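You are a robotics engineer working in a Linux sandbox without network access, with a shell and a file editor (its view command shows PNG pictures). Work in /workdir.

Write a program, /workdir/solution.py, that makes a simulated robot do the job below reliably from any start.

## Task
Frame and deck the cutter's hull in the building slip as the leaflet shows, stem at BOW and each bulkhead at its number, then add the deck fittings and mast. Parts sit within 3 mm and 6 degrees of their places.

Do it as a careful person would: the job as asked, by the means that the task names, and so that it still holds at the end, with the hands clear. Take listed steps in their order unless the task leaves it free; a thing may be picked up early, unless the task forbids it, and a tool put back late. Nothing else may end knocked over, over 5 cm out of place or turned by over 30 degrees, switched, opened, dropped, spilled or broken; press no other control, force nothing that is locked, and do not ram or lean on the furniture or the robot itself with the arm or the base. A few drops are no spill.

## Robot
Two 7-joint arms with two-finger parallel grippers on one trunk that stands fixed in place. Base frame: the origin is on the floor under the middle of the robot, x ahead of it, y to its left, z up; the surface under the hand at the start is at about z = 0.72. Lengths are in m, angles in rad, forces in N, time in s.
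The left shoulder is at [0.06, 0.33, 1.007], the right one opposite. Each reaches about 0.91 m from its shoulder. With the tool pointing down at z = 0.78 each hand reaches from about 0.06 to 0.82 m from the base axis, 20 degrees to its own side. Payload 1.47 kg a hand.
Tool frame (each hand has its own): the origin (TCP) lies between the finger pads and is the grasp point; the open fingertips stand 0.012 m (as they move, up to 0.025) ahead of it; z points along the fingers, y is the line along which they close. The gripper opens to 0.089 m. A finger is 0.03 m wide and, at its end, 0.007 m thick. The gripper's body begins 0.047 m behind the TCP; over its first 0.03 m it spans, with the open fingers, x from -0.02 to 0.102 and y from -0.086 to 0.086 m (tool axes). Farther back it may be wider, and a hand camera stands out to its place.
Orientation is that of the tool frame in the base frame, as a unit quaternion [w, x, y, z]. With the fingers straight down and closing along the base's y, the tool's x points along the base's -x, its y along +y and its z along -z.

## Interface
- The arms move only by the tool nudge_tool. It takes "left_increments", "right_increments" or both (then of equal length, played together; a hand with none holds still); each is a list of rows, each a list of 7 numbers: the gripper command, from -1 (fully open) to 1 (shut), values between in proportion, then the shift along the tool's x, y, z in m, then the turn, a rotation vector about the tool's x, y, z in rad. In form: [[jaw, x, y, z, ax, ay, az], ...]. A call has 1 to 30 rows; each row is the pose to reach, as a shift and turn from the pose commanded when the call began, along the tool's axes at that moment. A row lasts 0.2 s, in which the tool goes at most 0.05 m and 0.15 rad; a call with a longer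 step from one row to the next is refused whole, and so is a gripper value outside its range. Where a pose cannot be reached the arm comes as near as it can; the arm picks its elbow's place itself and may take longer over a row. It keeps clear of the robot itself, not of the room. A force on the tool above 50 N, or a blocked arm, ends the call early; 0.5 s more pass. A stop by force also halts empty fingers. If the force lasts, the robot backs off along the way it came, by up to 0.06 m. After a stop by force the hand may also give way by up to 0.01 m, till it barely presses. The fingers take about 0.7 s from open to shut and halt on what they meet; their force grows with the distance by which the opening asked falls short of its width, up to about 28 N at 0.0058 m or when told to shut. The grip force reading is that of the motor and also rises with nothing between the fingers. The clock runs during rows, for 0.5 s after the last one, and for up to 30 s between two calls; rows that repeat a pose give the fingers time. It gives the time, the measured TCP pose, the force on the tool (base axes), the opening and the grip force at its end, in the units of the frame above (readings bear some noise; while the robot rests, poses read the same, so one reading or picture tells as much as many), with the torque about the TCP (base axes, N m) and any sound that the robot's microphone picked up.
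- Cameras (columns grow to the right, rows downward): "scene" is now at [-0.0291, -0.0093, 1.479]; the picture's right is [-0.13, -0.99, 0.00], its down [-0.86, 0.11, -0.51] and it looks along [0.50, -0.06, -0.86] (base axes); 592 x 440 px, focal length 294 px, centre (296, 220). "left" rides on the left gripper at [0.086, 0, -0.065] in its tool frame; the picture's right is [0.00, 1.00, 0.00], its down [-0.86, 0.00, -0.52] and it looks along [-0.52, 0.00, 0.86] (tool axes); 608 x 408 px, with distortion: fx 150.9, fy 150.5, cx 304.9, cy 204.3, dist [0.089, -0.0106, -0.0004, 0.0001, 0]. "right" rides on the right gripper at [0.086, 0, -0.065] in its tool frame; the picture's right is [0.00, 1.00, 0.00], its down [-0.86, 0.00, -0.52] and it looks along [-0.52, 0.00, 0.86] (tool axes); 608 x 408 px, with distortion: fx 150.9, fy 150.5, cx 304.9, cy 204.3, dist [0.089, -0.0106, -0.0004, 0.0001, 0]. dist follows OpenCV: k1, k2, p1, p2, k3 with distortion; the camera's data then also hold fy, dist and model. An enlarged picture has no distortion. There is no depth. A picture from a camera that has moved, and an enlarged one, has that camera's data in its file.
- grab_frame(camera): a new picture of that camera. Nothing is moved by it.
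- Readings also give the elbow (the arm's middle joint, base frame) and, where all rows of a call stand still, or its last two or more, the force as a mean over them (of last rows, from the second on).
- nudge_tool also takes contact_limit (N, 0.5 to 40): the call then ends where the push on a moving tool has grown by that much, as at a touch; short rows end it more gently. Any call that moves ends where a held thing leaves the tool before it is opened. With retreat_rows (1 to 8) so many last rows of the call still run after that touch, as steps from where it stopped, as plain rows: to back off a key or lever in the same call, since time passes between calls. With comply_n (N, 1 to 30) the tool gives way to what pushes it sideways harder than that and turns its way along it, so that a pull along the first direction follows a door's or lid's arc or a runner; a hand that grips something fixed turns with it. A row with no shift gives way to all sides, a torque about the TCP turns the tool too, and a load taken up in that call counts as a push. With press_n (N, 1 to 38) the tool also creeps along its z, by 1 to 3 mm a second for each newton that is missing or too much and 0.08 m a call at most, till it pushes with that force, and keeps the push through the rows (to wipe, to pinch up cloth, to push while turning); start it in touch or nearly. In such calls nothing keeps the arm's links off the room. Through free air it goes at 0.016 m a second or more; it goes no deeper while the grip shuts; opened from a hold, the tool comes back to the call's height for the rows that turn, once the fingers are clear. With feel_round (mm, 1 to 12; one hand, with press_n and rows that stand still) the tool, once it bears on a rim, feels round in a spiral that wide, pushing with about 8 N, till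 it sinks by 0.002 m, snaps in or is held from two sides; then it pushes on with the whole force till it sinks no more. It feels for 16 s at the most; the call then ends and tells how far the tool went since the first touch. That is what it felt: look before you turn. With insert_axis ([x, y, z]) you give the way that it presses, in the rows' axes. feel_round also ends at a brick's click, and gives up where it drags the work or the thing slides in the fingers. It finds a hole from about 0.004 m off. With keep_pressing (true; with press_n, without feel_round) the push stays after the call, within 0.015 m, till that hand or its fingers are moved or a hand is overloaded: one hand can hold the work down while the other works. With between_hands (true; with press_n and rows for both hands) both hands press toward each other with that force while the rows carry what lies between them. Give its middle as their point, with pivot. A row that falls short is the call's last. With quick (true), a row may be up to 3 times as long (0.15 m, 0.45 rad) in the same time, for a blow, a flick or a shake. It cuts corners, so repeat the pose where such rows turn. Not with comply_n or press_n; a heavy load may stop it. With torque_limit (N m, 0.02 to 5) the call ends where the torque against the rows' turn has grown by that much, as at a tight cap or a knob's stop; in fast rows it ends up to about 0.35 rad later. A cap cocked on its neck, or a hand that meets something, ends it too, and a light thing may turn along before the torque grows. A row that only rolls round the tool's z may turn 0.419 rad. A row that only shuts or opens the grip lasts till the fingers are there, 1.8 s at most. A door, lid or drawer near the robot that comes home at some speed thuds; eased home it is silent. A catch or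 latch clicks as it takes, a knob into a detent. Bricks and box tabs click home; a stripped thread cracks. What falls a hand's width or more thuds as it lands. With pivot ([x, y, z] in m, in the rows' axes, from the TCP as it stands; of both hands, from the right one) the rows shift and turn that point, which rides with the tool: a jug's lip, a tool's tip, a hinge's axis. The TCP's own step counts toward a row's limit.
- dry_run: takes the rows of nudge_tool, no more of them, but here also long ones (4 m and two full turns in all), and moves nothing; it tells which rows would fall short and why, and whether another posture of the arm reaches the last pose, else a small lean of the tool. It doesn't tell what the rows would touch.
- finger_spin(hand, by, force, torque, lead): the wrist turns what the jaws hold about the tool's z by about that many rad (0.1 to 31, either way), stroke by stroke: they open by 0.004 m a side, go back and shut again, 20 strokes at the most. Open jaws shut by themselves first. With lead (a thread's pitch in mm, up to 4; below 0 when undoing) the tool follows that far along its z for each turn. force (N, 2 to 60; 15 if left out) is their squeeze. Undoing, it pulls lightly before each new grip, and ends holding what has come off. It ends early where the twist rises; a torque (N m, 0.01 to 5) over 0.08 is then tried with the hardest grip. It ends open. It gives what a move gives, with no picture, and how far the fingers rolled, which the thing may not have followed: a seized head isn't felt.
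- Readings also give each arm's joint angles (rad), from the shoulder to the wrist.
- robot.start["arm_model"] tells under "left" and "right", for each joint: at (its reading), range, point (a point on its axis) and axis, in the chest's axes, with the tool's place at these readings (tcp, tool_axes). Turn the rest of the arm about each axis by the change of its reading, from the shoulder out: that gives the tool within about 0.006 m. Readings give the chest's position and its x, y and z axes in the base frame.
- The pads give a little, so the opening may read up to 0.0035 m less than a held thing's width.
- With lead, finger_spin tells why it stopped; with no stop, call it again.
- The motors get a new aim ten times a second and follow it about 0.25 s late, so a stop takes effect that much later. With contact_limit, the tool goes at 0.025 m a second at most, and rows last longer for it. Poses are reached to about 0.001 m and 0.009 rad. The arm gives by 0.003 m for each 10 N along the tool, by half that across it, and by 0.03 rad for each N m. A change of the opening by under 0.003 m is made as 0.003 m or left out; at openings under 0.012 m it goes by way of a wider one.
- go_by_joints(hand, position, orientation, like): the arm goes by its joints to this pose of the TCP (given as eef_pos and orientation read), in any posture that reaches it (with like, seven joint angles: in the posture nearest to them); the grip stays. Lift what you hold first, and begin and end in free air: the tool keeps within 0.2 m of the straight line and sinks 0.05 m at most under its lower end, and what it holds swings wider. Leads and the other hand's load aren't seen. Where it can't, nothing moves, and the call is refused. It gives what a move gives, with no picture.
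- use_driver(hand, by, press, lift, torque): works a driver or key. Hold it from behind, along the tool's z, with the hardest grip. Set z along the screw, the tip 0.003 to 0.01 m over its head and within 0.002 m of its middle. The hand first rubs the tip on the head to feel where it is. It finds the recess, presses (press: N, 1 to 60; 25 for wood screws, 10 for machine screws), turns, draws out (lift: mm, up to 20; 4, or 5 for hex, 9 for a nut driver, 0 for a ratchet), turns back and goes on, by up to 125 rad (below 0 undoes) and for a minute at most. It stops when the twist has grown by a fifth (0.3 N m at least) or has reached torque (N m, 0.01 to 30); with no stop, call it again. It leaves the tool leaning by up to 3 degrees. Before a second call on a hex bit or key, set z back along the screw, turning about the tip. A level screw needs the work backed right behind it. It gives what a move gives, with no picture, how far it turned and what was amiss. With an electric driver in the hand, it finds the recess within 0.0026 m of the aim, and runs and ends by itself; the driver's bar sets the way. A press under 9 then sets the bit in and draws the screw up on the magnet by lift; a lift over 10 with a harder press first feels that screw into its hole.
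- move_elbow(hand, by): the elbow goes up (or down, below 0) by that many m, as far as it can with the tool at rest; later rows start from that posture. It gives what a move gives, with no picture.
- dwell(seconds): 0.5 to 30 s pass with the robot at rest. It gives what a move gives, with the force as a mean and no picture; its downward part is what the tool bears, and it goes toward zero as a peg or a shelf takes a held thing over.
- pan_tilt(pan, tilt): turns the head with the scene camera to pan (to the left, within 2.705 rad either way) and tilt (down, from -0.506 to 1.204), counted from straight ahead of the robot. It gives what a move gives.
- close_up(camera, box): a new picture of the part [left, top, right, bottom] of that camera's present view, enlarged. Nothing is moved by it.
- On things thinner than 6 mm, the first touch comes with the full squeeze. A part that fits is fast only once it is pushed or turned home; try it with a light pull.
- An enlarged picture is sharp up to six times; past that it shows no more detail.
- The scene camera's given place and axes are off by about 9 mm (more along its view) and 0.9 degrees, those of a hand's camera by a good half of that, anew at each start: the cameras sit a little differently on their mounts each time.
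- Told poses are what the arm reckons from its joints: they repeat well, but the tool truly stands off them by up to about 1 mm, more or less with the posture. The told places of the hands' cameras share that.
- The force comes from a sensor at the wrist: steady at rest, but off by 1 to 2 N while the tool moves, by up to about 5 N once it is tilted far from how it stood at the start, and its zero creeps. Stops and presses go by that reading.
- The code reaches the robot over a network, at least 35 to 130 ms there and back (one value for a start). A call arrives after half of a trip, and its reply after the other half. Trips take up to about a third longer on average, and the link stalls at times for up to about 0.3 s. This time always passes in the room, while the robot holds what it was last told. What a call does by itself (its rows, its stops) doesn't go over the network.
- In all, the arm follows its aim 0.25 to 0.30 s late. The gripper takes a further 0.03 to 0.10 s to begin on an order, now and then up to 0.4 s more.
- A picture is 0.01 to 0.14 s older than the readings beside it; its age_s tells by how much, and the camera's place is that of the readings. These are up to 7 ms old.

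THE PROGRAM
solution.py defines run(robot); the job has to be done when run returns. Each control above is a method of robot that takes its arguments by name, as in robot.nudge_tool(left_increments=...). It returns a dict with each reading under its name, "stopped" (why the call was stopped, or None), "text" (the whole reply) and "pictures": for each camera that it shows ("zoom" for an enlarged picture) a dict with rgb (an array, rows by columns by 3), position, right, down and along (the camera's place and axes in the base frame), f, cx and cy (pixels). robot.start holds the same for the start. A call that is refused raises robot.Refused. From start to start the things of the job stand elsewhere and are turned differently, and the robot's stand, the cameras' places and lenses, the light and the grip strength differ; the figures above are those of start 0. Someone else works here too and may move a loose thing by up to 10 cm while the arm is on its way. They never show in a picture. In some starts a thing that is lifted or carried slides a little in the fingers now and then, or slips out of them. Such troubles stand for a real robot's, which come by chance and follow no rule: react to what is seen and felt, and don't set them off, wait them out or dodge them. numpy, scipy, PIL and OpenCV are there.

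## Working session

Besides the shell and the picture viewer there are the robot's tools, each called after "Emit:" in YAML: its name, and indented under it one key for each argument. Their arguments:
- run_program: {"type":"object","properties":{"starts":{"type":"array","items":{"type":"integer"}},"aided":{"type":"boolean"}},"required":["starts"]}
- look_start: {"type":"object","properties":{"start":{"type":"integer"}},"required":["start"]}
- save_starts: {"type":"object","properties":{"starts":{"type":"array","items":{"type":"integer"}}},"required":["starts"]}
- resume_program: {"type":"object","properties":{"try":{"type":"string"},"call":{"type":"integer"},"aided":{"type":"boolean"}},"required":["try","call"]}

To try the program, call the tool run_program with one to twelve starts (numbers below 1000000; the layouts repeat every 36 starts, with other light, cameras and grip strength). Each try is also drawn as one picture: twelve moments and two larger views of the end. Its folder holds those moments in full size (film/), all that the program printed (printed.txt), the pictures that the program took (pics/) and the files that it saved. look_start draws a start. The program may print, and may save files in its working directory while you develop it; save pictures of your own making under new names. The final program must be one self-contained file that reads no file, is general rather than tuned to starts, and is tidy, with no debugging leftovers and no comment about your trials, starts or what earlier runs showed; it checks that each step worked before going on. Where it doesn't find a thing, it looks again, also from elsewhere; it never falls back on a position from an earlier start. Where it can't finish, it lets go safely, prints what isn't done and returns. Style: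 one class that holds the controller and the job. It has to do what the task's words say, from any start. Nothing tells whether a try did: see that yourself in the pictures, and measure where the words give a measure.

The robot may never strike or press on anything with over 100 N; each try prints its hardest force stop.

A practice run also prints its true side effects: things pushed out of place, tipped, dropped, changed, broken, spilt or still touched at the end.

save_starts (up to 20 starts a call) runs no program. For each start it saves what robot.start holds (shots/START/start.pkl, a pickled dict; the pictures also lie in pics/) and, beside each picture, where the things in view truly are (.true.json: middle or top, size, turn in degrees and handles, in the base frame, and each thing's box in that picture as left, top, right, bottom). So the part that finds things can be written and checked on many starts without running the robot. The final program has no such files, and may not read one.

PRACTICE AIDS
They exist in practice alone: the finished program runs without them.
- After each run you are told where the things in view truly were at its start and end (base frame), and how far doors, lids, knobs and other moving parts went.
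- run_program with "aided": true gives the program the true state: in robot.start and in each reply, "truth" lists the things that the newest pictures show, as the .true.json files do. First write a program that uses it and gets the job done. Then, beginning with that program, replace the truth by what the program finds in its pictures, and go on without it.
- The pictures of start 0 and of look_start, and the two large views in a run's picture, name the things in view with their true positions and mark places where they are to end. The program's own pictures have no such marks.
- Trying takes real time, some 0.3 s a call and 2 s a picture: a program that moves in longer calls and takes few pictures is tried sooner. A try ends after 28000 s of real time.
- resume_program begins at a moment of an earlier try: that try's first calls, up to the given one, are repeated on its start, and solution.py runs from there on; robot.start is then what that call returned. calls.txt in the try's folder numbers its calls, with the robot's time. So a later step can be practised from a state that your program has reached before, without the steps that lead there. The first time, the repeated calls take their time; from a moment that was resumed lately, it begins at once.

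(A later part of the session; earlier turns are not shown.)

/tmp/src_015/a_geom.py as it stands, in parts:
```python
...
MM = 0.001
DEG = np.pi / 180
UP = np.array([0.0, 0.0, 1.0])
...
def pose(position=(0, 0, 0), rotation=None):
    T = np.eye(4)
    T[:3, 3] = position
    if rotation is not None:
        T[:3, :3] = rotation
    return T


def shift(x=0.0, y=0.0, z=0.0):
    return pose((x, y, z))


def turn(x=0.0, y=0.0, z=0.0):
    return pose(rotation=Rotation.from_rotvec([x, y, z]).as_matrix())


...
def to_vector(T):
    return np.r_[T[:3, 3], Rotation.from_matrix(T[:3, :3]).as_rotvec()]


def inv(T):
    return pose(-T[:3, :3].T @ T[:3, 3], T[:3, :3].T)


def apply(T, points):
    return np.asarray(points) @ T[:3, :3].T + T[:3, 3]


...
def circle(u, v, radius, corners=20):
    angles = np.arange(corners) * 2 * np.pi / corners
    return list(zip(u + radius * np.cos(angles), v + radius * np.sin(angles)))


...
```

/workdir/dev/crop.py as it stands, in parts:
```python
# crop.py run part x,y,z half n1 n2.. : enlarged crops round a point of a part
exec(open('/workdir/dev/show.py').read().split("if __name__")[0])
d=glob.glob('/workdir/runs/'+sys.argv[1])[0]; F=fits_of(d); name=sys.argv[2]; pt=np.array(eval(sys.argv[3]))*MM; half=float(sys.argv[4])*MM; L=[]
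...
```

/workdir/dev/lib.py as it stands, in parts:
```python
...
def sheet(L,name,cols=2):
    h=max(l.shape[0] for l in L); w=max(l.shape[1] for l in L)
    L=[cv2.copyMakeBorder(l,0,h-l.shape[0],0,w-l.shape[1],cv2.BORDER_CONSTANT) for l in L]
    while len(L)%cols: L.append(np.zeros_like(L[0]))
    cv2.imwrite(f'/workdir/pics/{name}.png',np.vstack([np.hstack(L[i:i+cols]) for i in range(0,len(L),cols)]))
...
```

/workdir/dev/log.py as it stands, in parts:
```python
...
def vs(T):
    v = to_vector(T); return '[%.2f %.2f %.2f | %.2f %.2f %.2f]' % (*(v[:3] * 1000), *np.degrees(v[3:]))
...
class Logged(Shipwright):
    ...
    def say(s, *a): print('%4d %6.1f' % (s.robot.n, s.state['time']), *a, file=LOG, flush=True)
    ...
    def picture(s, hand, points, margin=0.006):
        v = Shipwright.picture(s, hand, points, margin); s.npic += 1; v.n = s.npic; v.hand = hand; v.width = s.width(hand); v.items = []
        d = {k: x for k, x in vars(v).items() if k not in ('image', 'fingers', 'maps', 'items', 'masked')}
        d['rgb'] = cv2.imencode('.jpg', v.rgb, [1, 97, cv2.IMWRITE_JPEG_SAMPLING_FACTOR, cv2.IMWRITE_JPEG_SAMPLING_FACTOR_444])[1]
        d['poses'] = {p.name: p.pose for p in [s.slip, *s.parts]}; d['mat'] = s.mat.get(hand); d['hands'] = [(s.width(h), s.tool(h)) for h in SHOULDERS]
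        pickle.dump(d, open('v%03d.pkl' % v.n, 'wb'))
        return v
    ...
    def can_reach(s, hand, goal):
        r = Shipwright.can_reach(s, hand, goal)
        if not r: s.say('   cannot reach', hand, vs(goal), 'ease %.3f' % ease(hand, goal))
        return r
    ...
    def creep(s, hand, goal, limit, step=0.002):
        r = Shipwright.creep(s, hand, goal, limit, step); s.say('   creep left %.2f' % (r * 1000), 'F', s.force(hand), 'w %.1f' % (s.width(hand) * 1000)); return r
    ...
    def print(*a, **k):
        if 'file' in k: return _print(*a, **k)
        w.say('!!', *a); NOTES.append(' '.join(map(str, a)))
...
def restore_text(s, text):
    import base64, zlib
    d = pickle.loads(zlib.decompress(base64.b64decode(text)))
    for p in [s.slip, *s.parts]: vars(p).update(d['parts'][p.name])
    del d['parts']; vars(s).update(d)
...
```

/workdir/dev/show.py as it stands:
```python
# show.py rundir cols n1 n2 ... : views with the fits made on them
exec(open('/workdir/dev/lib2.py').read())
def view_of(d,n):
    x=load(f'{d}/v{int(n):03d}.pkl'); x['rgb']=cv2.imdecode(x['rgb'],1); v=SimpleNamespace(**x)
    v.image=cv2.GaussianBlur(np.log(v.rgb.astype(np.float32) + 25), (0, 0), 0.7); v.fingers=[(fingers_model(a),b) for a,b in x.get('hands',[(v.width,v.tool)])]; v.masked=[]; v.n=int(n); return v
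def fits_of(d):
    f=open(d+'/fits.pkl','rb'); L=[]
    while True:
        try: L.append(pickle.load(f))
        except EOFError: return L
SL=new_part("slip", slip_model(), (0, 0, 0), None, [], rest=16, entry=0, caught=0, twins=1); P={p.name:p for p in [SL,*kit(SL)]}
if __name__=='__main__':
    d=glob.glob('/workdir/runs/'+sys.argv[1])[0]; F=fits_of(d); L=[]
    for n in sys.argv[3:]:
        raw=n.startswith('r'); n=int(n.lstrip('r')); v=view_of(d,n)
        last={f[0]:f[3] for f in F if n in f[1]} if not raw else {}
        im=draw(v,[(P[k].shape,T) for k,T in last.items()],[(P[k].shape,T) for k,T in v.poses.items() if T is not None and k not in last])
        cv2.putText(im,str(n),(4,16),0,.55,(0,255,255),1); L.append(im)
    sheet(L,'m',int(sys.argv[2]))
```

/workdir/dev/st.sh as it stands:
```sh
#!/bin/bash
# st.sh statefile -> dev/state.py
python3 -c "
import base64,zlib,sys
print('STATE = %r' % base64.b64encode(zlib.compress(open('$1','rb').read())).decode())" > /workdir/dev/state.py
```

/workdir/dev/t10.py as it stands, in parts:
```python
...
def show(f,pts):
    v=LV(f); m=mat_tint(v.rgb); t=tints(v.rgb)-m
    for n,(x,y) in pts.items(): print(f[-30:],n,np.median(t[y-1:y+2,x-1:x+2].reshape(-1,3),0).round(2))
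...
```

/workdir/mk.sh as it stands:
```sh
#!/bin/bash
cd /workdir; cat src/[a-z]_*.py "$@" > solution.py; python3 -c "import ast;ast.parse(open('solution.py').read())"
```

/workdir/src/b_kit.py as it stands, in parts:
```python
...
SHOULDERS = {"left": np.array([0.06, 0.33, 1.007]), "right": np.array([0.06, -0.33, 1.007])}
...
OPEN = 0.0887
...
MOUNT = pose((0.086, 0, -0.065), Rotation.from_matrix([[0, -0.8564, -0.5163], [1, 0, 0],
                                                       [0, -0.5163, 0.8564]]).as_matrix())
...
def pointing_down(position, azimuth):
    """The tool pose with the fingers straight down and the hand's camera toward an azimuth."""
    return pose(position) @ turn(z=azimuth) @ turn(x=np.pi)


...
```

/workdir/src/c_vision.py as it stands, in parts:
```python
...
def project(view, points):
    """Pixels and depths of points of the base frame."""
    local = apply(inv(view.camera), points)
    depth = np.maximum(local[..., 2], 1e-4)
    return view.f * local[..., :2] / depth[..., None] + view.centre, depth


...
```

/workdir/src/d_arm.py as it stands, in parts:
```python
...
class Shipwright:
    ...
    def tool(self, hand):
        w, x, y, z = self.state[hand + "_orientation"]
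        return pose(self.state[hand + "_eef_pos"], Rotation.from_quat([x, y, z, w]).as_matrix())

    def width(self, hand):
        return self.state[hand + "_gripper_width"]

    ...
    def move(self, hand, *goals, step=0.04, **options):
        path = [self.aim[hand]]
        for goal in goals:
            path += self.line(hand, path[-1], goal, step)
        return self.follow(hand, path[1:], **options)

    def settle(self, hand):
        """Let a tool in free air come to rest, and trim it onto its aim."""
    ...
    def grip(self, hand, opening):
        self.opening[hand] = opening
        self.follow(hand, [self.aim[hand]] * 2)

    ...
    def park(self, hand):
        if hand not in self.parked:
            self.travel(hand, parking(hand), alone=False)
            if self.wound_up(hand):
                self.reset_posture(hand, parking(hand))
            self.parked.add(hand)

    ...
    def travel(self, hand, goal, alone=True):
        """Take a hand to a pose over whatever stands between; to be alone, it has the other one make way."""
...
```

View /workdir/runs/017_start8/film.png

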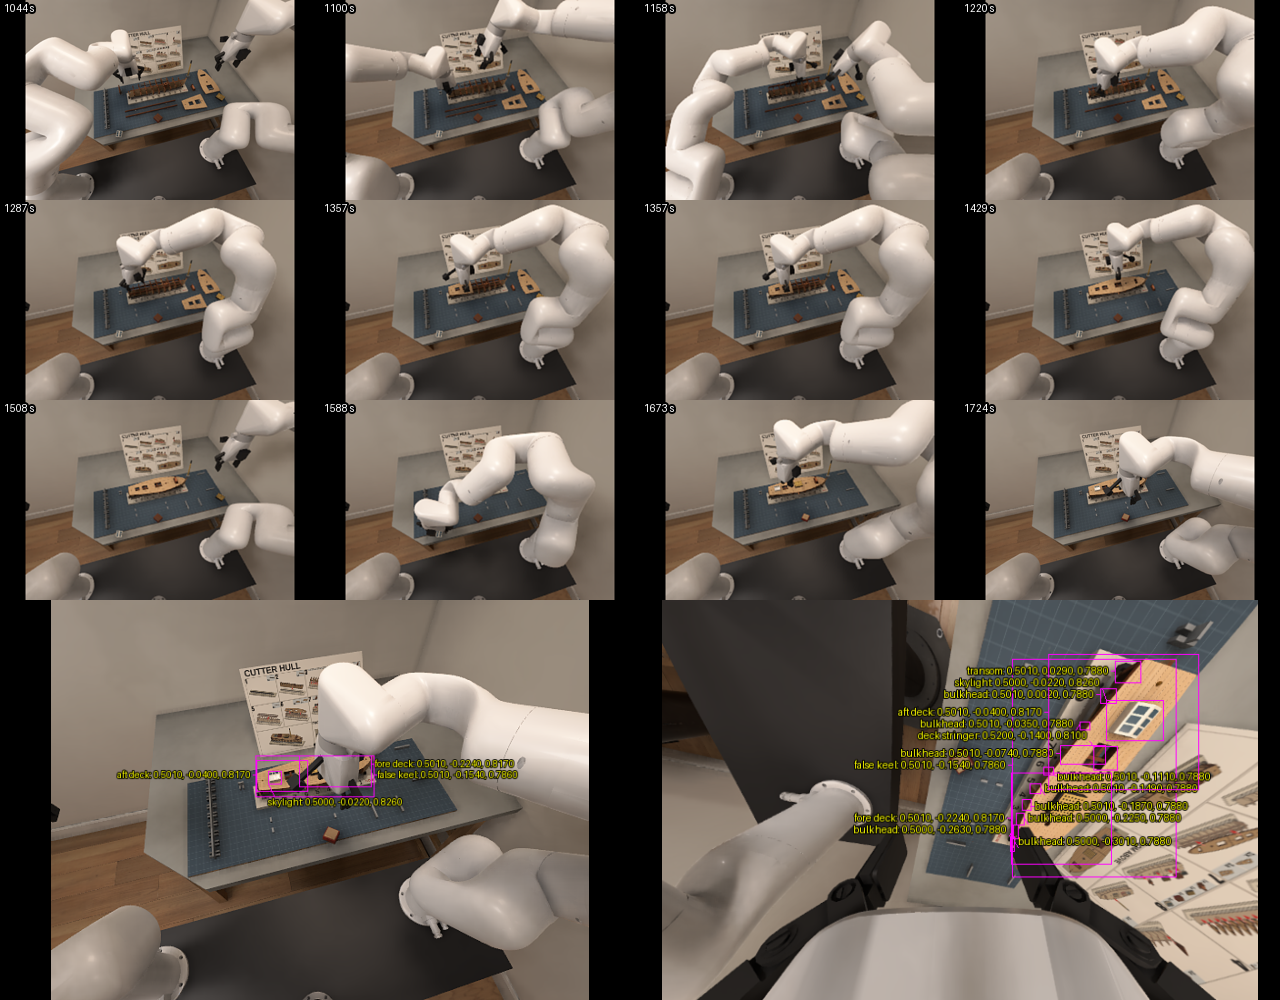

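```bash
cd /workdir && cat runs/017_start8/printed.txt | tail -20; sed -n 1,60p runs/017_start8/log.txt | cut -c1-200; sed -n 1050,1070p runs/017_start8/calls.txt | cut -c1-250
```

```text
the fingers met something on their way to the starboard stringer. the companion slipped from the fingers. the companion is not where it was. there is no way to take the companion. there is no way to take the companion. there is no way to take the companion. GAVE UP the companion could not be fitted
done 18 calls 434 time 1723.7 cpu 56
   2 1044.9 ===== transom
   4 1051.2    SHORT left [-1.20 0.10 -11.30 | -0.11 -0.00 0.00] [360.00 462.00 1030.00 | 180.00 0.00 0.00] [-2.222, 1.009, 2.302, 2.251, -0.684, 1.674, 0.298] []
  10 1058.6 PLAN transom left hold [-0.00 -26.00 10.63 | 127.28 127.28 0.00] final True leans 1 0 cpu 0.5
  16 1068.6    fit transom v[1, 2] d [-0.13 0.39 -0.57 | 0.33 0.62 -0.23] sh 0.77/0.77 n 218 sd 0.02 0.03 0.06 0.08 0.05 0.05
  19 1073.8    creep left 0.86 F [ 0.4 -0.4 -0.2] w 16.3
  21 1078.3    creep left 0.45 F [ 0.6 -0.3 -0.6] w 4.8
  27 1086.4    fit keel v[3] d [-0.97 0.38 0.15 | -0.33 -0.16 0.01] sh 0.79/0.83 n 188 sd 0.23 0.29 0.32 0.25 0.18 0.07
  28 1086.4    fit keel v[4] d [1.01 -0.65 -0.21 | 0.07 0.03 -0.06] sh 0.93/0.91 n 159 sd 0.95 0.25 1.06 0.15 0.16 0.05
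  28 1086.4    fit transom v[3, 4] d [-0.48 -1.33 0.75 | 0.38 -0.42 -0.03] sh 0.94/0.87 n 165 sd 0.03 0.05 0.06 0.09 0.17 0.10
  28 1086.4    fit transom v[3, 4] d [-0.48 -1.34 0.75 | 0.41 -0.42 -0.04] sh 0.94/0.87 n 165 sd 0.03 0.05 0.06 0.09 0.17 0.10
  31 1089.3    fit keel v[5] d [-1.21 0.83 -0.43 | 0.28 0.03 -0.03] sh 0.95/0.94 n 152 sd 0.13 0.29 0.33 0.27 0.13 0.06
  32 1089.3    fit keel v[6] d [1.08 -0.48 -0.03 | -0.08 -0.06 0.01] sh 0.92/0.90 n 167 sd 0.88 0.23 1.02 0.15 0.16 0.04
  32 1089.3    fit transom v[5, 6] d [-0.02 -0.18 -0.12 | 0.00 -0.04 -0.07] sh 0.94/0.82 n 165 sd 0.04 0.04 0.07 0.09 0.15 0.10
  32 1089.3    fit transom v[5, 6] d [-0.02 -0.18 -0.12 | 0.01 -0.05 -0.07] sh 0.94/0.82 n 165 sd 0.04 0.04 0.07 0.09 0.15 0.10
  35 1097.1    STOP left stopped in row 22 (left hand): the force on the tool changed by as much as  F [ 0.2 -0.4 -0.4] w 0.0048
  35 1097.1    creep left 26.16 F [ 0.2 -0.4 -0.4] w 4.8
  37 1099.7    STOP left stopped in row 4 (left hand): the force on the tool changed by as much as w F [ 0.2 -0.2 -0.5] w 0.0048
  37 1099.7    creep left 26.17 F [ 0.2 -0.2 -0.5] w 4.8
  39 1104.4    creep left 0.89 F [-1.7 -0.2  0.7] w 4.8
  52 1127.1    fit keel v[7, 8] d [-1.25 -0.13 1.34 | -0.99 0.00 -0.09] sh 0.66/0.61 n 232 sd 0.09 0.29 0.22 0.21 0.08 0.05
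  52 1127.1    fit transom v[7, 8] d [-0.09 -0.33 -1.80 | 0.71 0.09 0.15] sh 0.91/0.77 n 192 sd 0.02 0.03 0.06 0.07 0.04 0.05
  52 1127.1 CHECK transom True [-0.09 -0.33 -1.80 | 0.71 0.09 0.15]
  52 1127.1 ===== port stringer
  54 1127.1 PLAN port stringer left hold [29.30 0.00 18.69 | 180.00 0.00 0.00] final True leans 1 0 cpu 0.6
  60 1135.6    fit port stringer v[9, 10] d [-0.00 0.45 0.06 | -0.75 0.00 0.19] sh 0.98/0.98 n 129 sd 2.00 0.06 0.16 0.40 0.11 0.04
  63 1140.6    creep left 0.40 F [ 0.1 -0.5 -0.1] w 13.1
  65 1144.1    creep left 0.45 F [ 0.1 -0.4 -0.6] w 6.0
  71 1153.4    fit keel v[11] d [-1.30 -0.05 -0.92 | -0.59 -0.02 -0.00] sh 0.84/0.83 n 204 sd 0.31 0.57 0.64 0.46 0.21 0.07
  72 1153.4    fit keel v[12] d [1.04 -0.86 0.07 | 0.02 -0.10 -0.07] sh 0.95/0.94 n 509 sd 0.23 0.27 0.21 0.18 0.07 0.07
  72 1153.4    fit port stringer v[11, 12] d [-0.74 0.23 -0.65 | 1.46 -0.07 0.03] sh 0.94/0.80 n 182 sd 0.09 0.07 0.08 0.48 0.04 0.04
  72 1153.4    fit port stringer v[11, 12] d [-0.78 0.24 -0.66 | 1.47 -0.07 0.03] sh 0.94/0.80 n 182 sd 0.09 0.07 0.08 0.48 0.04 0.04
  75 1156.5    fit keel v[13] d [-1.53 0.28 0.09 | -0.46 0.04 -0.01] sh 0.88/0.84 n 227 sd 0.25 0.33 0.37 0.29 0.22 0.08
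  76 1156.5    fit keel v[14] d [1.31 -1.11 -0.81 | 0.01 -0.13 -0.07] sh 0.93/0.92 n 548 sd 0.21 0.26 0.19 0.18 0.07 0.06
  76 1156.5    fit port stringer v[13, 14] d [0.07 -0.04 0.66 | 0.98 0.03 0.04] sh 0.87/0.73 n 179 sd 0.08 0.08 0.10 0.46 0.05 0.04
  76 1156.5    fit port stringer v[13, 14] d [0.05 -0.05 0.66 | 0.94 0.03 0.04] sh 0.87/0.73 n 179 sd 0.08 0.08 0.10 0.46 0.05 0.04
  79 1162.0    creep left 0.34 F [ 0.6 -0.1  0.4] w 6.0
  89 1179.8    fit keel v[15, 16] d [-1.07 0.21 0.86 | -0.77 -0.09 -0.02] sh 0.74/0.75 n 656 sd 0.12 0.42 0.18 0.35 0.10 0.06
  89 1179.8    fit port stringer v[15, 16] d [-1.44 0.02 0.68 | -1.51 0.24 0.02] sh 0.88/0.91 n 162 sd 0.24 0.06 0.13 0.62 0.08 0.04
  89 1179.8 CHECK port stringer True [-1.44 0.02 0.68 | -1.51 0.24 0.02]
  89 1179.8 ===== starboard stringer
  91 1179.8 PLAN starboard stringer left hold [-84.70 0.00 18.69 | 180.00 0.00 0.00] final True leans 1 0 cpu 0.5
 101 1193.4    fit starboard stringer v[17, 18] d [0.23 0.73 -0.16 | -0.91 -0.02 0.22] sh 0.98/0.97 n 133 sd 0.24 0.06 0.16 0.37 0.12 0.05
 102 1195.0    STOP left stopped in row 1 (left hand): the force on the tool passed its limit at 103 F [0.5 0.2 0.3] w 0.0191
 106 1201.0    STOP left stopped in row 11 (left hand): the force on the tool changed by as much as  F [ 0.2 -0.3  0.7] w 0.0136
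 106 1201.0    creep left 14.31 F [ 0.2 -0.3  0.7] w 13.6
 106 1201.0 !! the fingers met something on their way to the starboard stringer.
 124 1228.2 make_out starboard stringer -> starboard stringer v[19, 20, 21] [407.45 -81.26 746.99 | -0.42 0.40 -89.87] tilt 1 sh 0.98/0.98 col 0.45
 124 1228.2 found starboard stringer [407.45 -81.26 746.99 | -0.42 0.40 -89.87]
 126 1228.2 PLAN starboard stringer right hold [-122.70 -0.00 18.69 | 0.00 180.00 0.00] final True leans 1 0 cpu 0.7
 132 1239.3    fit starboard stringer v[22, 23] d [-0.05 0.13 -0.81 | 0.00 0.25 -0.07] sh 0.95/0.92 n 128 sd 0.04 0.08 0.22 0.29 0.10 0.04
 137 1246.6    creep left 0.39 F [-0.5  0.4  0.2] w 12.4
 139 1249.8    creep left 0.62 F [-1.   0.5 -0.2] w 6.0
 148 1263.9    fit keel v[24] d [-0.30 0.43 -0.18 | -0.38 -0.09 -0.06] sh 0.93/0.92 n 124 sd 0.46 0.27 0.75 0.21 0.22 0.08
 149 1263.9    fit keel v[25] d [-0.95 0.68 -0.18 | 0.01 0.09 -0.15] sh 0.82/0.81 n 472 sd 0.24 0.39 0.24 0.18 0.07 0.08
 149 1263.9    fit starboard stringer v[24, 25] d [0.32 0.19 2.54 | 0.16 -0.41 0.15] sh 0.85/0.73 n 150 sd 0.12 0.17 0.11 0.44 0.06 0.07
 149 1263.9    fit starboard stringer v[24, 25] d [0.35 0.19 2.60 | 0.14 -0.36 0.14] sh 0.84/0.74 n 150 sd 0.12 0.17 0.11 0.44 0.06 0.07
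 152 1267.2    fit keel v[26] d [-0.59 0.00 0.45 | -0.45 -0.05 -0.05] sh 0.92/0.92 n 95 sd 0.38 0.30 0.52 0.19 0.21 0.08
 153 1267.2    fit keel v[27] d [-0.66 0.92 -0.83 | 0.02 0.05 -0.12] sh 0.78/0.78 n 188 sd 0.17 0.30 0.25 0.16 0.07 0.06
 153 1267.2    fit starboard stringer v[26, 27] d [-0.42 -0.04 0.51 | 0.82 0.10 0.00] sh 0.92/0.88 n 160 sd 0.11 0.08 0.10 0.41 0.04 0.03
 153 1267.2    fit starboard stringer v[26, 27] d [-4.14 -1.36 5.73 | 0.39 1.37 -0.63] sh 0.64/0.56 n 163 sd 0.11 0.08 0.11 0.42 0.04 0.03
1050 1651.1 s nudge_tool
1051 1652.1 s nudge_tool
1052 1652.2 s close_up
1053 1654.0 s nudge_tool
1054 1655.0 s nudge_tool
1055 1657.4 s nudge_tool
1056 1658.9 s nudge_tool
1057 1660.9 s nudge_tool
1058 1663.0 s nudge_tool
1059 1665.0 s nudge_tool
1060 1668.7 s nudge_tool
1061 1669.7 s nudge_tool
1062 1669.8 s close_up
1063 1672.8 s nudge_tool
1064 1673.9 s nudge_tool
1065 1674.0 s close_up
1066 1677.1 s nudge_tool
1067 1678.1 s nudge_tool
1068 1679.1 s nudge_tool
1069 1680.2 s nudge_tool
1070 1680.2 s close_up
```

```bash
cd /workdir && ls runs/015_start0/state*; cat dev/lib2.py dev/geo.py; grep -n "calibrated" runs/015_start0/log.txt
cat > dev/e10.py <<'EOF'
def main(w):
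    w.restore_text(STATE)
    for hand in SHOULDERS: w.park(hand)
    M = np.array([0.38, 0.0, 0.93])
    def lean(hand, lean, roll, at):
        # tool pointing toward the other side, leaning by lean from straight down, rolled about its z
        s = 1 if hand == 'right' else -1
        return pose(at) @ turn(x=s * lean * DEG) @ pointing_down((0, 0, 0), roll * DEG)
    # outline
    L = pointing_down(M + (0, 0.1, 0), 0); w.travel('left', L)
    R = pointing_down((0, 0, 0), -np.pi / 2) @ turn(y=-55 * DEG)
    R[:3, 3] = M + (0, -0.25, 0.08) - R[:3, :3] @ MOUNT[:3, 3]
    w.opening['right'] = OPEN
    w.say('reach', w.can_reach('right', R), vs(R))
    w.travel('right', R, alone=False)
    for az in (0, -90):
        w.move('left', pointing_down(M + (0, 0.1, 0), az * DEG)); w.settle('left')
        for op in ((0, OPEN) if az == 0 else (OPEN, 0.05, 0.02, 0)):
            w.grip('left', op); w.settle('left')
            pts = apply(w.tool('left'), [(a, b, c) for a in (-.06, .11) for b in (-.09, .09) for c in (-.17, .03)])
            v = w.picture('right', pts); w.say('pic', v.n, az, op, w.width('left'))
    for hand in SHOULDERS: w.park(hand)
    def dry(hand, path):
        rows = [[0.0, *map(float, to_vector(inv(w.aim[hand]) @ T))] for T in path]
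        return w.robot.dry_run(**{hand + '_increments': rows})['text']
    M = np.array([0.38, 0.0, 0.9])
    for lea, rl, rr in ((55, 90, 0), (80, 90, 0), (45, 90, -90)):
        A = lean('left', lea, rl, M); B = lean('right', lea, rr, M)
        w.opening['left'] = 0.054; w.opening['right'] = 0.016
        w.travel('left', A @ shift(z=-0.02), alone=False); w.say('left', vs(w.tool('left')), w.state['left_joint angles'], w.state['left_elbow'])
        w.travel('right', B @ shift(z=-0.12), alone=False); w.say('right', vs(w.tool('right')), w.state['right_joint angles'], w.state['right_elbow'])
        w.say(dry('right', [B @ shift(z=-d) for d in (0.1, 0.08, 0.06, 0.05, 0.04, 0.03, 0.02, 0.01, 0.0)]))
        w.robot.grab_frame(camera='scene')
        left = w.creep('right', B @ shift(z=0.0), 5, 0.006)
        w.say(w.state['text'][:600])
        w.robot.grab_frame(camera='scene')
        for h in SHOULDERS: w.picture(h, M + 0.06 * np.array([(1, 1, 1), (-1, -1, -1), (1, -1, 1), (-1, 1, -1)]))
        w.move('right', B @ shift(z=-0.12), step=0.02)
        for hand in SHOULDERS: w.park(hand)
EOF
dev/st.sh $(ls runs/015_start0/state* | head -1); ./mk.sh dev/log.py dev/state.py dev/e10.py
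```

```text
runs/015_start0/state0137.pkl
runs/015_start0/state0183.pkl
runs/015_start0/state0234.pkl
runs/015_start0/state0285.pkl
runs/015_start0/state0338.pkl
runs/015_start0/state0378.pkl
runs/015_start0/state0429.pkl
runs/015_start0/state0478.pkl
runs/015_start0/state0519.pkl
runs/015_start0/state0562.pkl
runs/015_start0/state0609.pkl
runs/015_start0/state0651.pkl
runs/015_start0/state0697.pkl
exec(open('/workdir/dev/lib.py').read()); exec(open('/workdir/src/b_kit.py').read())
def vs(T):
    v = to_vector(T); return '[%.2f %.2f %.2f | %.2f %.2f %.2f]' % (*(v[:3] * 1000), *np.degrees(v[3:]))
def LV(f,X=None):
    d=load(f); v=SimpleNamespace(**d); v.image=cv2.GaussianBlur(np.log(v.rgb.astype(np.float32) + 25), (0, 0), 0.7)
    v.fingers=[(fingers_model(d.get('width',OPEN)),v.tool)] if 'tool' in d else []
    if X is not None: v.camera=v.told@X
    return v
import numpy as np, pickle, cv2
def load(f): return pickle.load(open(f,'rb'))
def ray(p,u,v):
    d=p['along']+p['right']*(u-p['cx'])/p['f']+p['down']*(v-p['cy'])/p.get('fy',p['f']); return d/np.linalg.norm(d)
def onplane(p,u,v,val,ax=2):
    d=ray(p,u,v); return p['position']+d*(val-p['position'][ax])/d[ax]
from scipy.spatial.transform import Rotation as Rot
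def camT(p,X=None):
    R=np.array([p['right'],p['down'],p['along']]).T; U,_,V=np.linalg.svd(R); T=np.eye(4); T[:3,:3]=U@V; T[:3,3]=p['position']
    return T if X is None else T@X
def se3(v):
    T=np.eye(4); T[:3,:3]=Rot.from_rotvec(v[3:6]).as_matrix(); T[:3,3]=v[:3]; return T
def proj(p,P,X=None):
    T=camT(p,X); Q=(np.asarray(P)-T[:3,3])@T[:3,:3]
    return np.stack([p['f']*Q[...,0]/Q[...,2]+p['cx'],p['f']*Q[...,1]/Q[...,2]+p['cy']],-1)
def rect(p,o,eu,ev,nu,nv,X=None):
    u,v=np.meshgrid(np.arange(nu),np.arange(nv))
    P=np.array(o)+u[...,None]*np.array(eu)+v[...,None]*np.array(ev)
    uv=proj(p,P,X).astype(np.float32)-OFF
    return cv2.remap(p['rgb'],uv[...,0],uv[...,1],cv2.INTER_CUBIC)
OFF=0.0
5:  36   46.0 calibrated right [-0.88 -0.61 11.94 | 0.16 0.13 0.19] [449.95 -91.50 745.37 | 0.00 0.00 -89.75]
6:  62   87.0 calibrated left [3.96 -1.26 -2.69 | 0.64 -0.04 -0.30] [448.83 -92.10 744.91 | -0.00 -0.00 -90.05]
```

Emit:
resume_program:
  try: "015_start0"
  call: 137
  aided: true

```text
start 0: the program ran to its end; ended at 402 s after 96 calls; force stops 0; side effects: none; picture: runs/018_start0/film.png
truly, at the start (base frame, m): false keel middle [0.548, -0.105, 0.77], turned -90.0 degrees; bulkhead middle [0.388, 0.245, 0.756], turned 0.0 degrees; bulkhead middle [0.524, 0.245, 0.756], turned 0.0 degrees; bulkhead middle [0.286, 0.245, 0.756], turned 0.0 degrees; bulkhead middle [0.456, 0.245, 0.756], turned 0.0 degrees; bulkhead middle [0.558, 0.245, 0.756], turned 0.0 degrees; bulkhead middle [0.354, 0.245, 0.756], turned 0.0 degrees; bulkhead middle [0.49, 0.245, 0.756], turned 0.0 degrees; bulkhead middle [0.32, 0.245, 0.756], turned 0.0 degrees; bulkhead middle [0.422, 0.245, 0.756], turned 0.0 degrees; transom middle [0.515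, 0.143, 0.756], turned -90.0 degrees; deck stringer middle [0.358, -0.032, 0.742], turned -90.0 degrees; deck stringer middle [0.32, -0.032, 0.742], turned -90.0 degrees; aft deck middle [0.307, -0.303, 0.743], turned -90.0 degrees; fore deck middle [0.462, -0.462, 0.743], turned 0.0 degrees; skylight middle [0.227, 0.038, 0.736], turned 18.0 degrees
truly, at the end (base frame, m): false keel middle [0.548, -0.105, 0.77], turned -90.0 degrees; bulkhead middle [0.388, 0.245, 0.756], turned 0.0 degrees; bulkhead middle [0.524, 0.245, 0.756], turned 0.0 degrees; bulkhead middle [0.286, 0.245, 0.756], turned 0.0 degrees; bulkhead middle [0.456, 0.245, 0.756], turned 0.0 degrees; bulkhead middle [0.558, 0.245, 0.756], turned 0.0 degrees; bulkhead middle [0.354, 0.245, 0.756], turned 0.0 degrees; bulkhead middle [0.49, 0.245, 0.756], turned 0.0 degrees; bulkhead middle [0.32, 0.245, 0.756], turned 0.0 degrees; bulkhead middle [0.422, 0.245, 0.756], turned 0.0 degrees; transom middle [0.515, 0.143, 0.756], turned -90.0 degrees; deck stringer middle [0.358, -0.032, 0.742], turned -90.0 degrees; deck stringer middle [0.32, -0.032, 0.742], turned -90.0 degrees; aft deck middle [0.307, -0.303, 0.743], turned -90.0 degrees; fore deck middle [0.462, -0.462, 0.743], turned 0.0 degrees; skylight middle [0.227, 0.038, 0.736], turned 18.0 degrees

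done 0 calls 96 time 402.2 cpu 3
```

```bash
cd /workdir && cut -c1-700 runs/018_start0/log.txt; ls runs/018_start0/pics | head -40
```

```text
   8  259.9 reach True [380.00 -147.43 1043.16 | -94.15 94.15 49.01]
  16  270.6 pic 1 0 0 0.0
  19  273.2 pic 2 0 0.0887 0.0887
  24  279.5 pic 3 -90 0.0887 0.0887
  27  282.0 pic 4 -90 0.05 0.05
  30  284.4 pic 5 -90 0.02 0.0199
  33  287.1 pic 6 -90 0 0.0
  41  306.1 left [380.30 16.00 911.20 | 94.36 94.21 -48.99] [1.197, -0.161, -0.684, 2.569, 1.408, 0.716, 0.916] [0.0881, 0.3481, 1.3031]
  43  310.9 right [379.50 -98.40 968.90 | -124.87 0.28 0.14] [-0.565, -0.471, 0.674, 2.604, 1.337, 1.342, -0.6] [-0.0041, -0.2511, 1.2868]
  44  310.9 every row is in reach
  46  316.5    creep left 0.69 F [ 0.1 -0.7 -0.9] w 15.6
  46  316.5 time: 316.5
left_eef_pos: [0.3803, 0.0161, 0.9112]
left_orientation: [0.325, 0.628, 0.628, -0.326]
left_contact_force: [0.3, 0.3, 0.0]
left_wrist_torque: [-0.01, 0.0, 0.02]
left_gripper_width: 0.054
left_finger_force: 0.1
left_joint angles: [1.197, -0.161, -0.684, 2.569, 1.408, 0.716, 0.916]
left_elbow: [0.0882, 0.349, 1.303]
right_eef_pos: [0.3796, 0.0004, 0.9004]
right_orientation: [-0.463, 0.887, -0.001, -0.002]
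right_contact_force: [0.1, -0.7, -0.9]
right_wrist_torque: [0.2, 0.0, -0.04]
right_gripper_width: 0.0156
right_finger_force: 0.0
right_joint angles: [-0.511, -0.133, 1.023, 2.539, 1
  59  339.0 left [379.90 19.70 903.20 | 76.55 76.83 -64.38] [1.223, 0.185, -0.963, 2.604, 1.799, 1.433, 0.463] [0.129, 0.2669, 1.2901]
  61  343.6 right [379.50 -117.90 921.30 | -100.14 -0.00 0.13] [-0.567, 0.023, 0.503, 2.642, 1.424, 1.435, -1.086] [0.118, -0.337, 1.299]
  62  343.6 every row is in reach
  64  349.1    creep left 0.90 F [ 0.6 -0.7 -1.4] w 15.6
  64  349.1 time: 349.1
left_eef_pos: [0.38, 0.0197, 0.9031]
left_orientation: [0.453, 0.541, 0.544, -0.454]
left_contact_force: [0.2, 0.7, 0.1]
left_wrist_torque: [0.04, -0.03, 0.03]
left_gripper_width: 0.054
left_finger_force: 0.0
left_joint angles: [1.222, 0.185, -0.963, 2.604, 1.799, 1.433, 0.463]
left_elbow: [0.129, 0.2671, 1.29]
right_eef_pos: [0.3796, 0.0001, 0.9008]
right_orientation: [-0.643, 0.766, 0.001, -0.001]
right_contact_force: [0.6, -0.7, -1.4]
right_wrist_torque: [0.24, 0.01, 0.04]
right_gripper_width: 0.0156
right_finger_force: 0.1
right_joint angles: [-0.337, 0.173, 0.675, 2.569, 1.759
  80  374.5 left [379.50 14.10 914.20 | 100.48 101.10 -41.83] [1.258, -0.208, -0.654, 2.555, 1.131, 0.565, 1.23] [0.0839, 0.358, 1.302]
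  83  380.9 right [379.90 -85.20 984.90 | -100.61 100.92 41.51] [-0.901, -0.824, 0.946, 2.517, 1.393, 1.604, 1.091] [-0.027, -0.1509, 1.2289]
  84  380.9 every row is in reach
  86  386.5    creep left 0.67 F [ 0.5 -0.7 -0.9] w 15.6
  86  386.5 time: 386.5
left_eef_pos: [0.3795, 0.014, 0.9142]
left_orientation: [0.271, 0.651, 0.655, -0.271]
left_contact_force: [-0.3, 0.8, 0.0]
left_wrist_torque: [-0.06, -0.05, 0.08]
left_gripper_width: 0.054
left_finger_force: 0.1
left_joint angles: [1.258, -0.206, -0.653, 2.553, 1.131, 0.565, 1.23]
left_elbow: [0.0839, 0.358, 1.302]
right_eef_pos: [0.3795, -0.0004, 0.8998]
right_orientation: [0.271, -0.652, 0.654, 0.27]
right_contact_force: [0.5, -0.7, -0.9]
right_wrist_torque: [0.2, 0.05, 0.02]
right_gripper_width: 0.0156
right_finger_force: 0.0
right_joint angles: [-0.939, -0.792, 1.354, 2.506, 1.
164_zoom.json
164_zoom.png
165_left.json
165_left.png
166_right.json
166_right.png
182_zoom.json
182_zoom.png
185_zoom.json
185_zoom.png
190_zoom.json
190_zoom.png
194_zoom.json
194_zoom.png
197_zoom.json
197_zoom.png
200_zoom.json
200_zoom.png
213_scene.json
213_scene.png
215_scene.json
215_scene.png
216_zoom.json
216_zoom.png
217_zoom.json
217_zoom.png
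232_scene.json
232_scene.png
234_scene.json
234_scene.png
235_zoom.json
235_zoom.png
236_zoom.json
236_zoom.png
255_scene.json
255_scene.png
257_scene.json
257_scene.png
258_zoom.json
258_zoom.png
```

View /workdir/runs/018_start0/film.png

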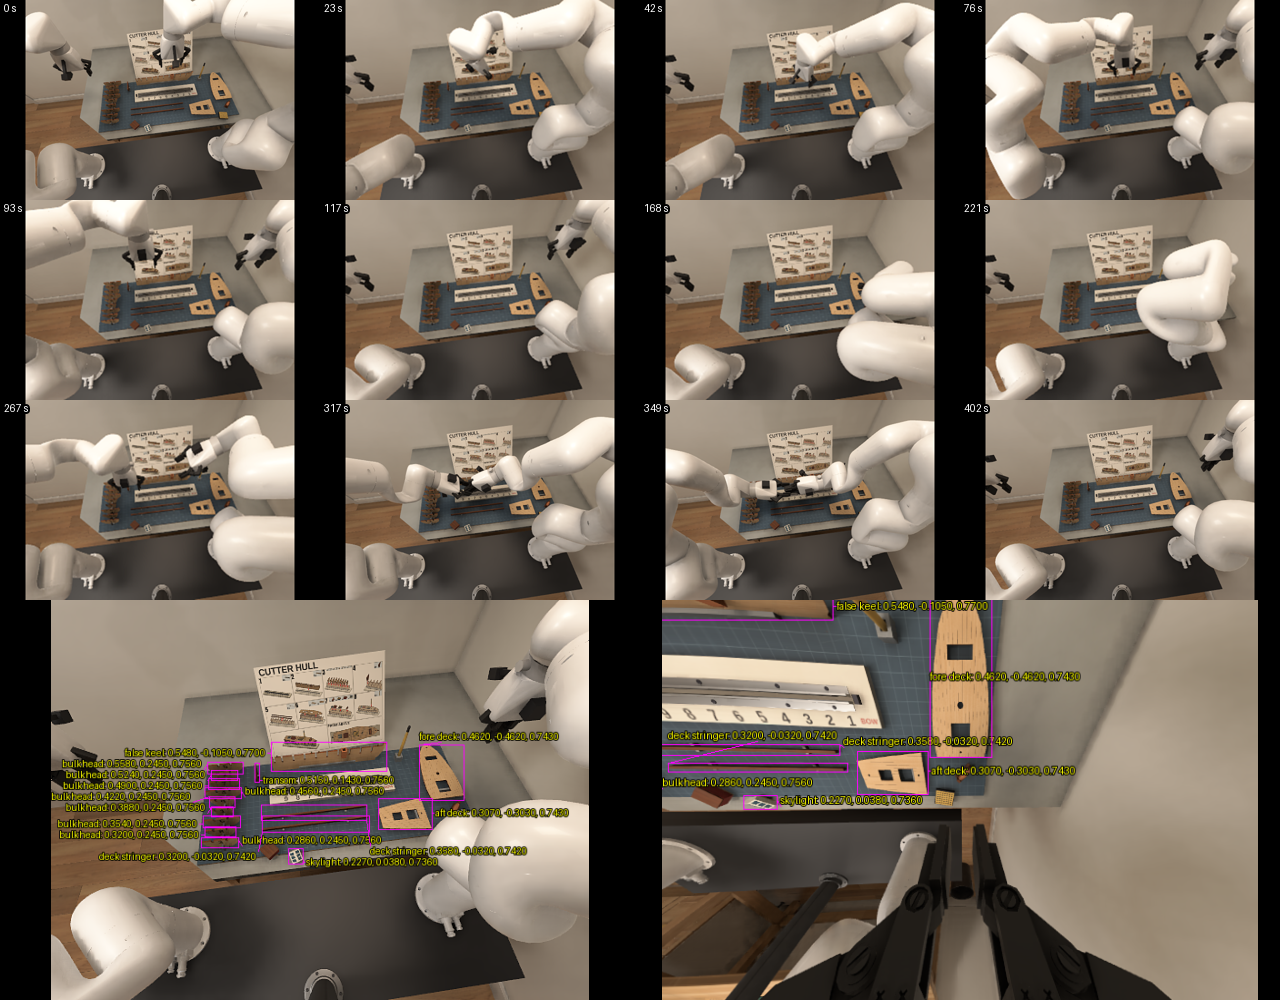

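```bash
cd /workdir && cat > dev/t24.py <<'EOF'
exec(open('/workdir/dev/show.py').read().split("if __name__")[0])
d='/workdir/runs/018_start0'; L=[]
def orth(v,T,eu,plane,ur,vr,ppm=2.6):
    u,w=np.meshgrid(np.arange(ur[0],ur[1],1/ppm),np.arange(vr[0],vr[1],1/ppm))
    P=u[...,None]*np.array(eu)+w[...,None]*UP+np.array(plane)
    px=project(v,apply(T,P*MM))[0].astype(np.float32)
    im=cv2.remap(v.rgb[...,::-1],px,None,cv2.INTER_CUBIC); im=(255*(im/255.)**.6).astype(np.uint8)
    for a in range(ur[0]//10*10,ur[1],10):
        for b in range(vr[0]//10*10,vr[1],10): cv2.circle(im,(int((a-ur[0])*ppm),int((b-vr[0])*ppm)),1,(0,255,0) if a%50 and b%50 else (0,0,255),-1)
    for a in range(-100,150,50): cv2.putText(im,str(a),(int((a-ur[0])*ppm),12),0,.4,(0,255,255),1)
    for b in range(-150,50,50): cv2.putText(im,str(b),(0,int((b-vr[0])*ppm)),0,.4,(0,255,255),1)
    return im
for n in (3,4,5,6):
    v=view_of(d,n); T=v.hands[0][1]; e=apply(inv(T),v.camera[:3,3]); print(e)
    L.append(orth(v,T,(0,1,0),(np.sign(e[0])*5,0,0),(-105,105),(-150,40)))
for n in (1,2):
    v=view_of(d,n); T=v.hands[0][1]; e=apply(inv(T),v.camera[:3,3]); print(e)
    L.append(orth(v,T,(1,0,0),(0,np.sign(e[1])*10,0),(-80,130),(-150,40)))
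sheet(L,'m',3)
EOF
python3 dev/t24.py
```

```text
[ 0.339  -0.0017 -0.0798]
[ 0.339  -0.0017 -0.0798]
[ 0.339  -0.0017 -0.0798]
[ 0.339  -0.0017 -0.0798]
[ 0.0005  0.3395 -0.0788]
[ 0.0005  0.3395 -0.0788]
```

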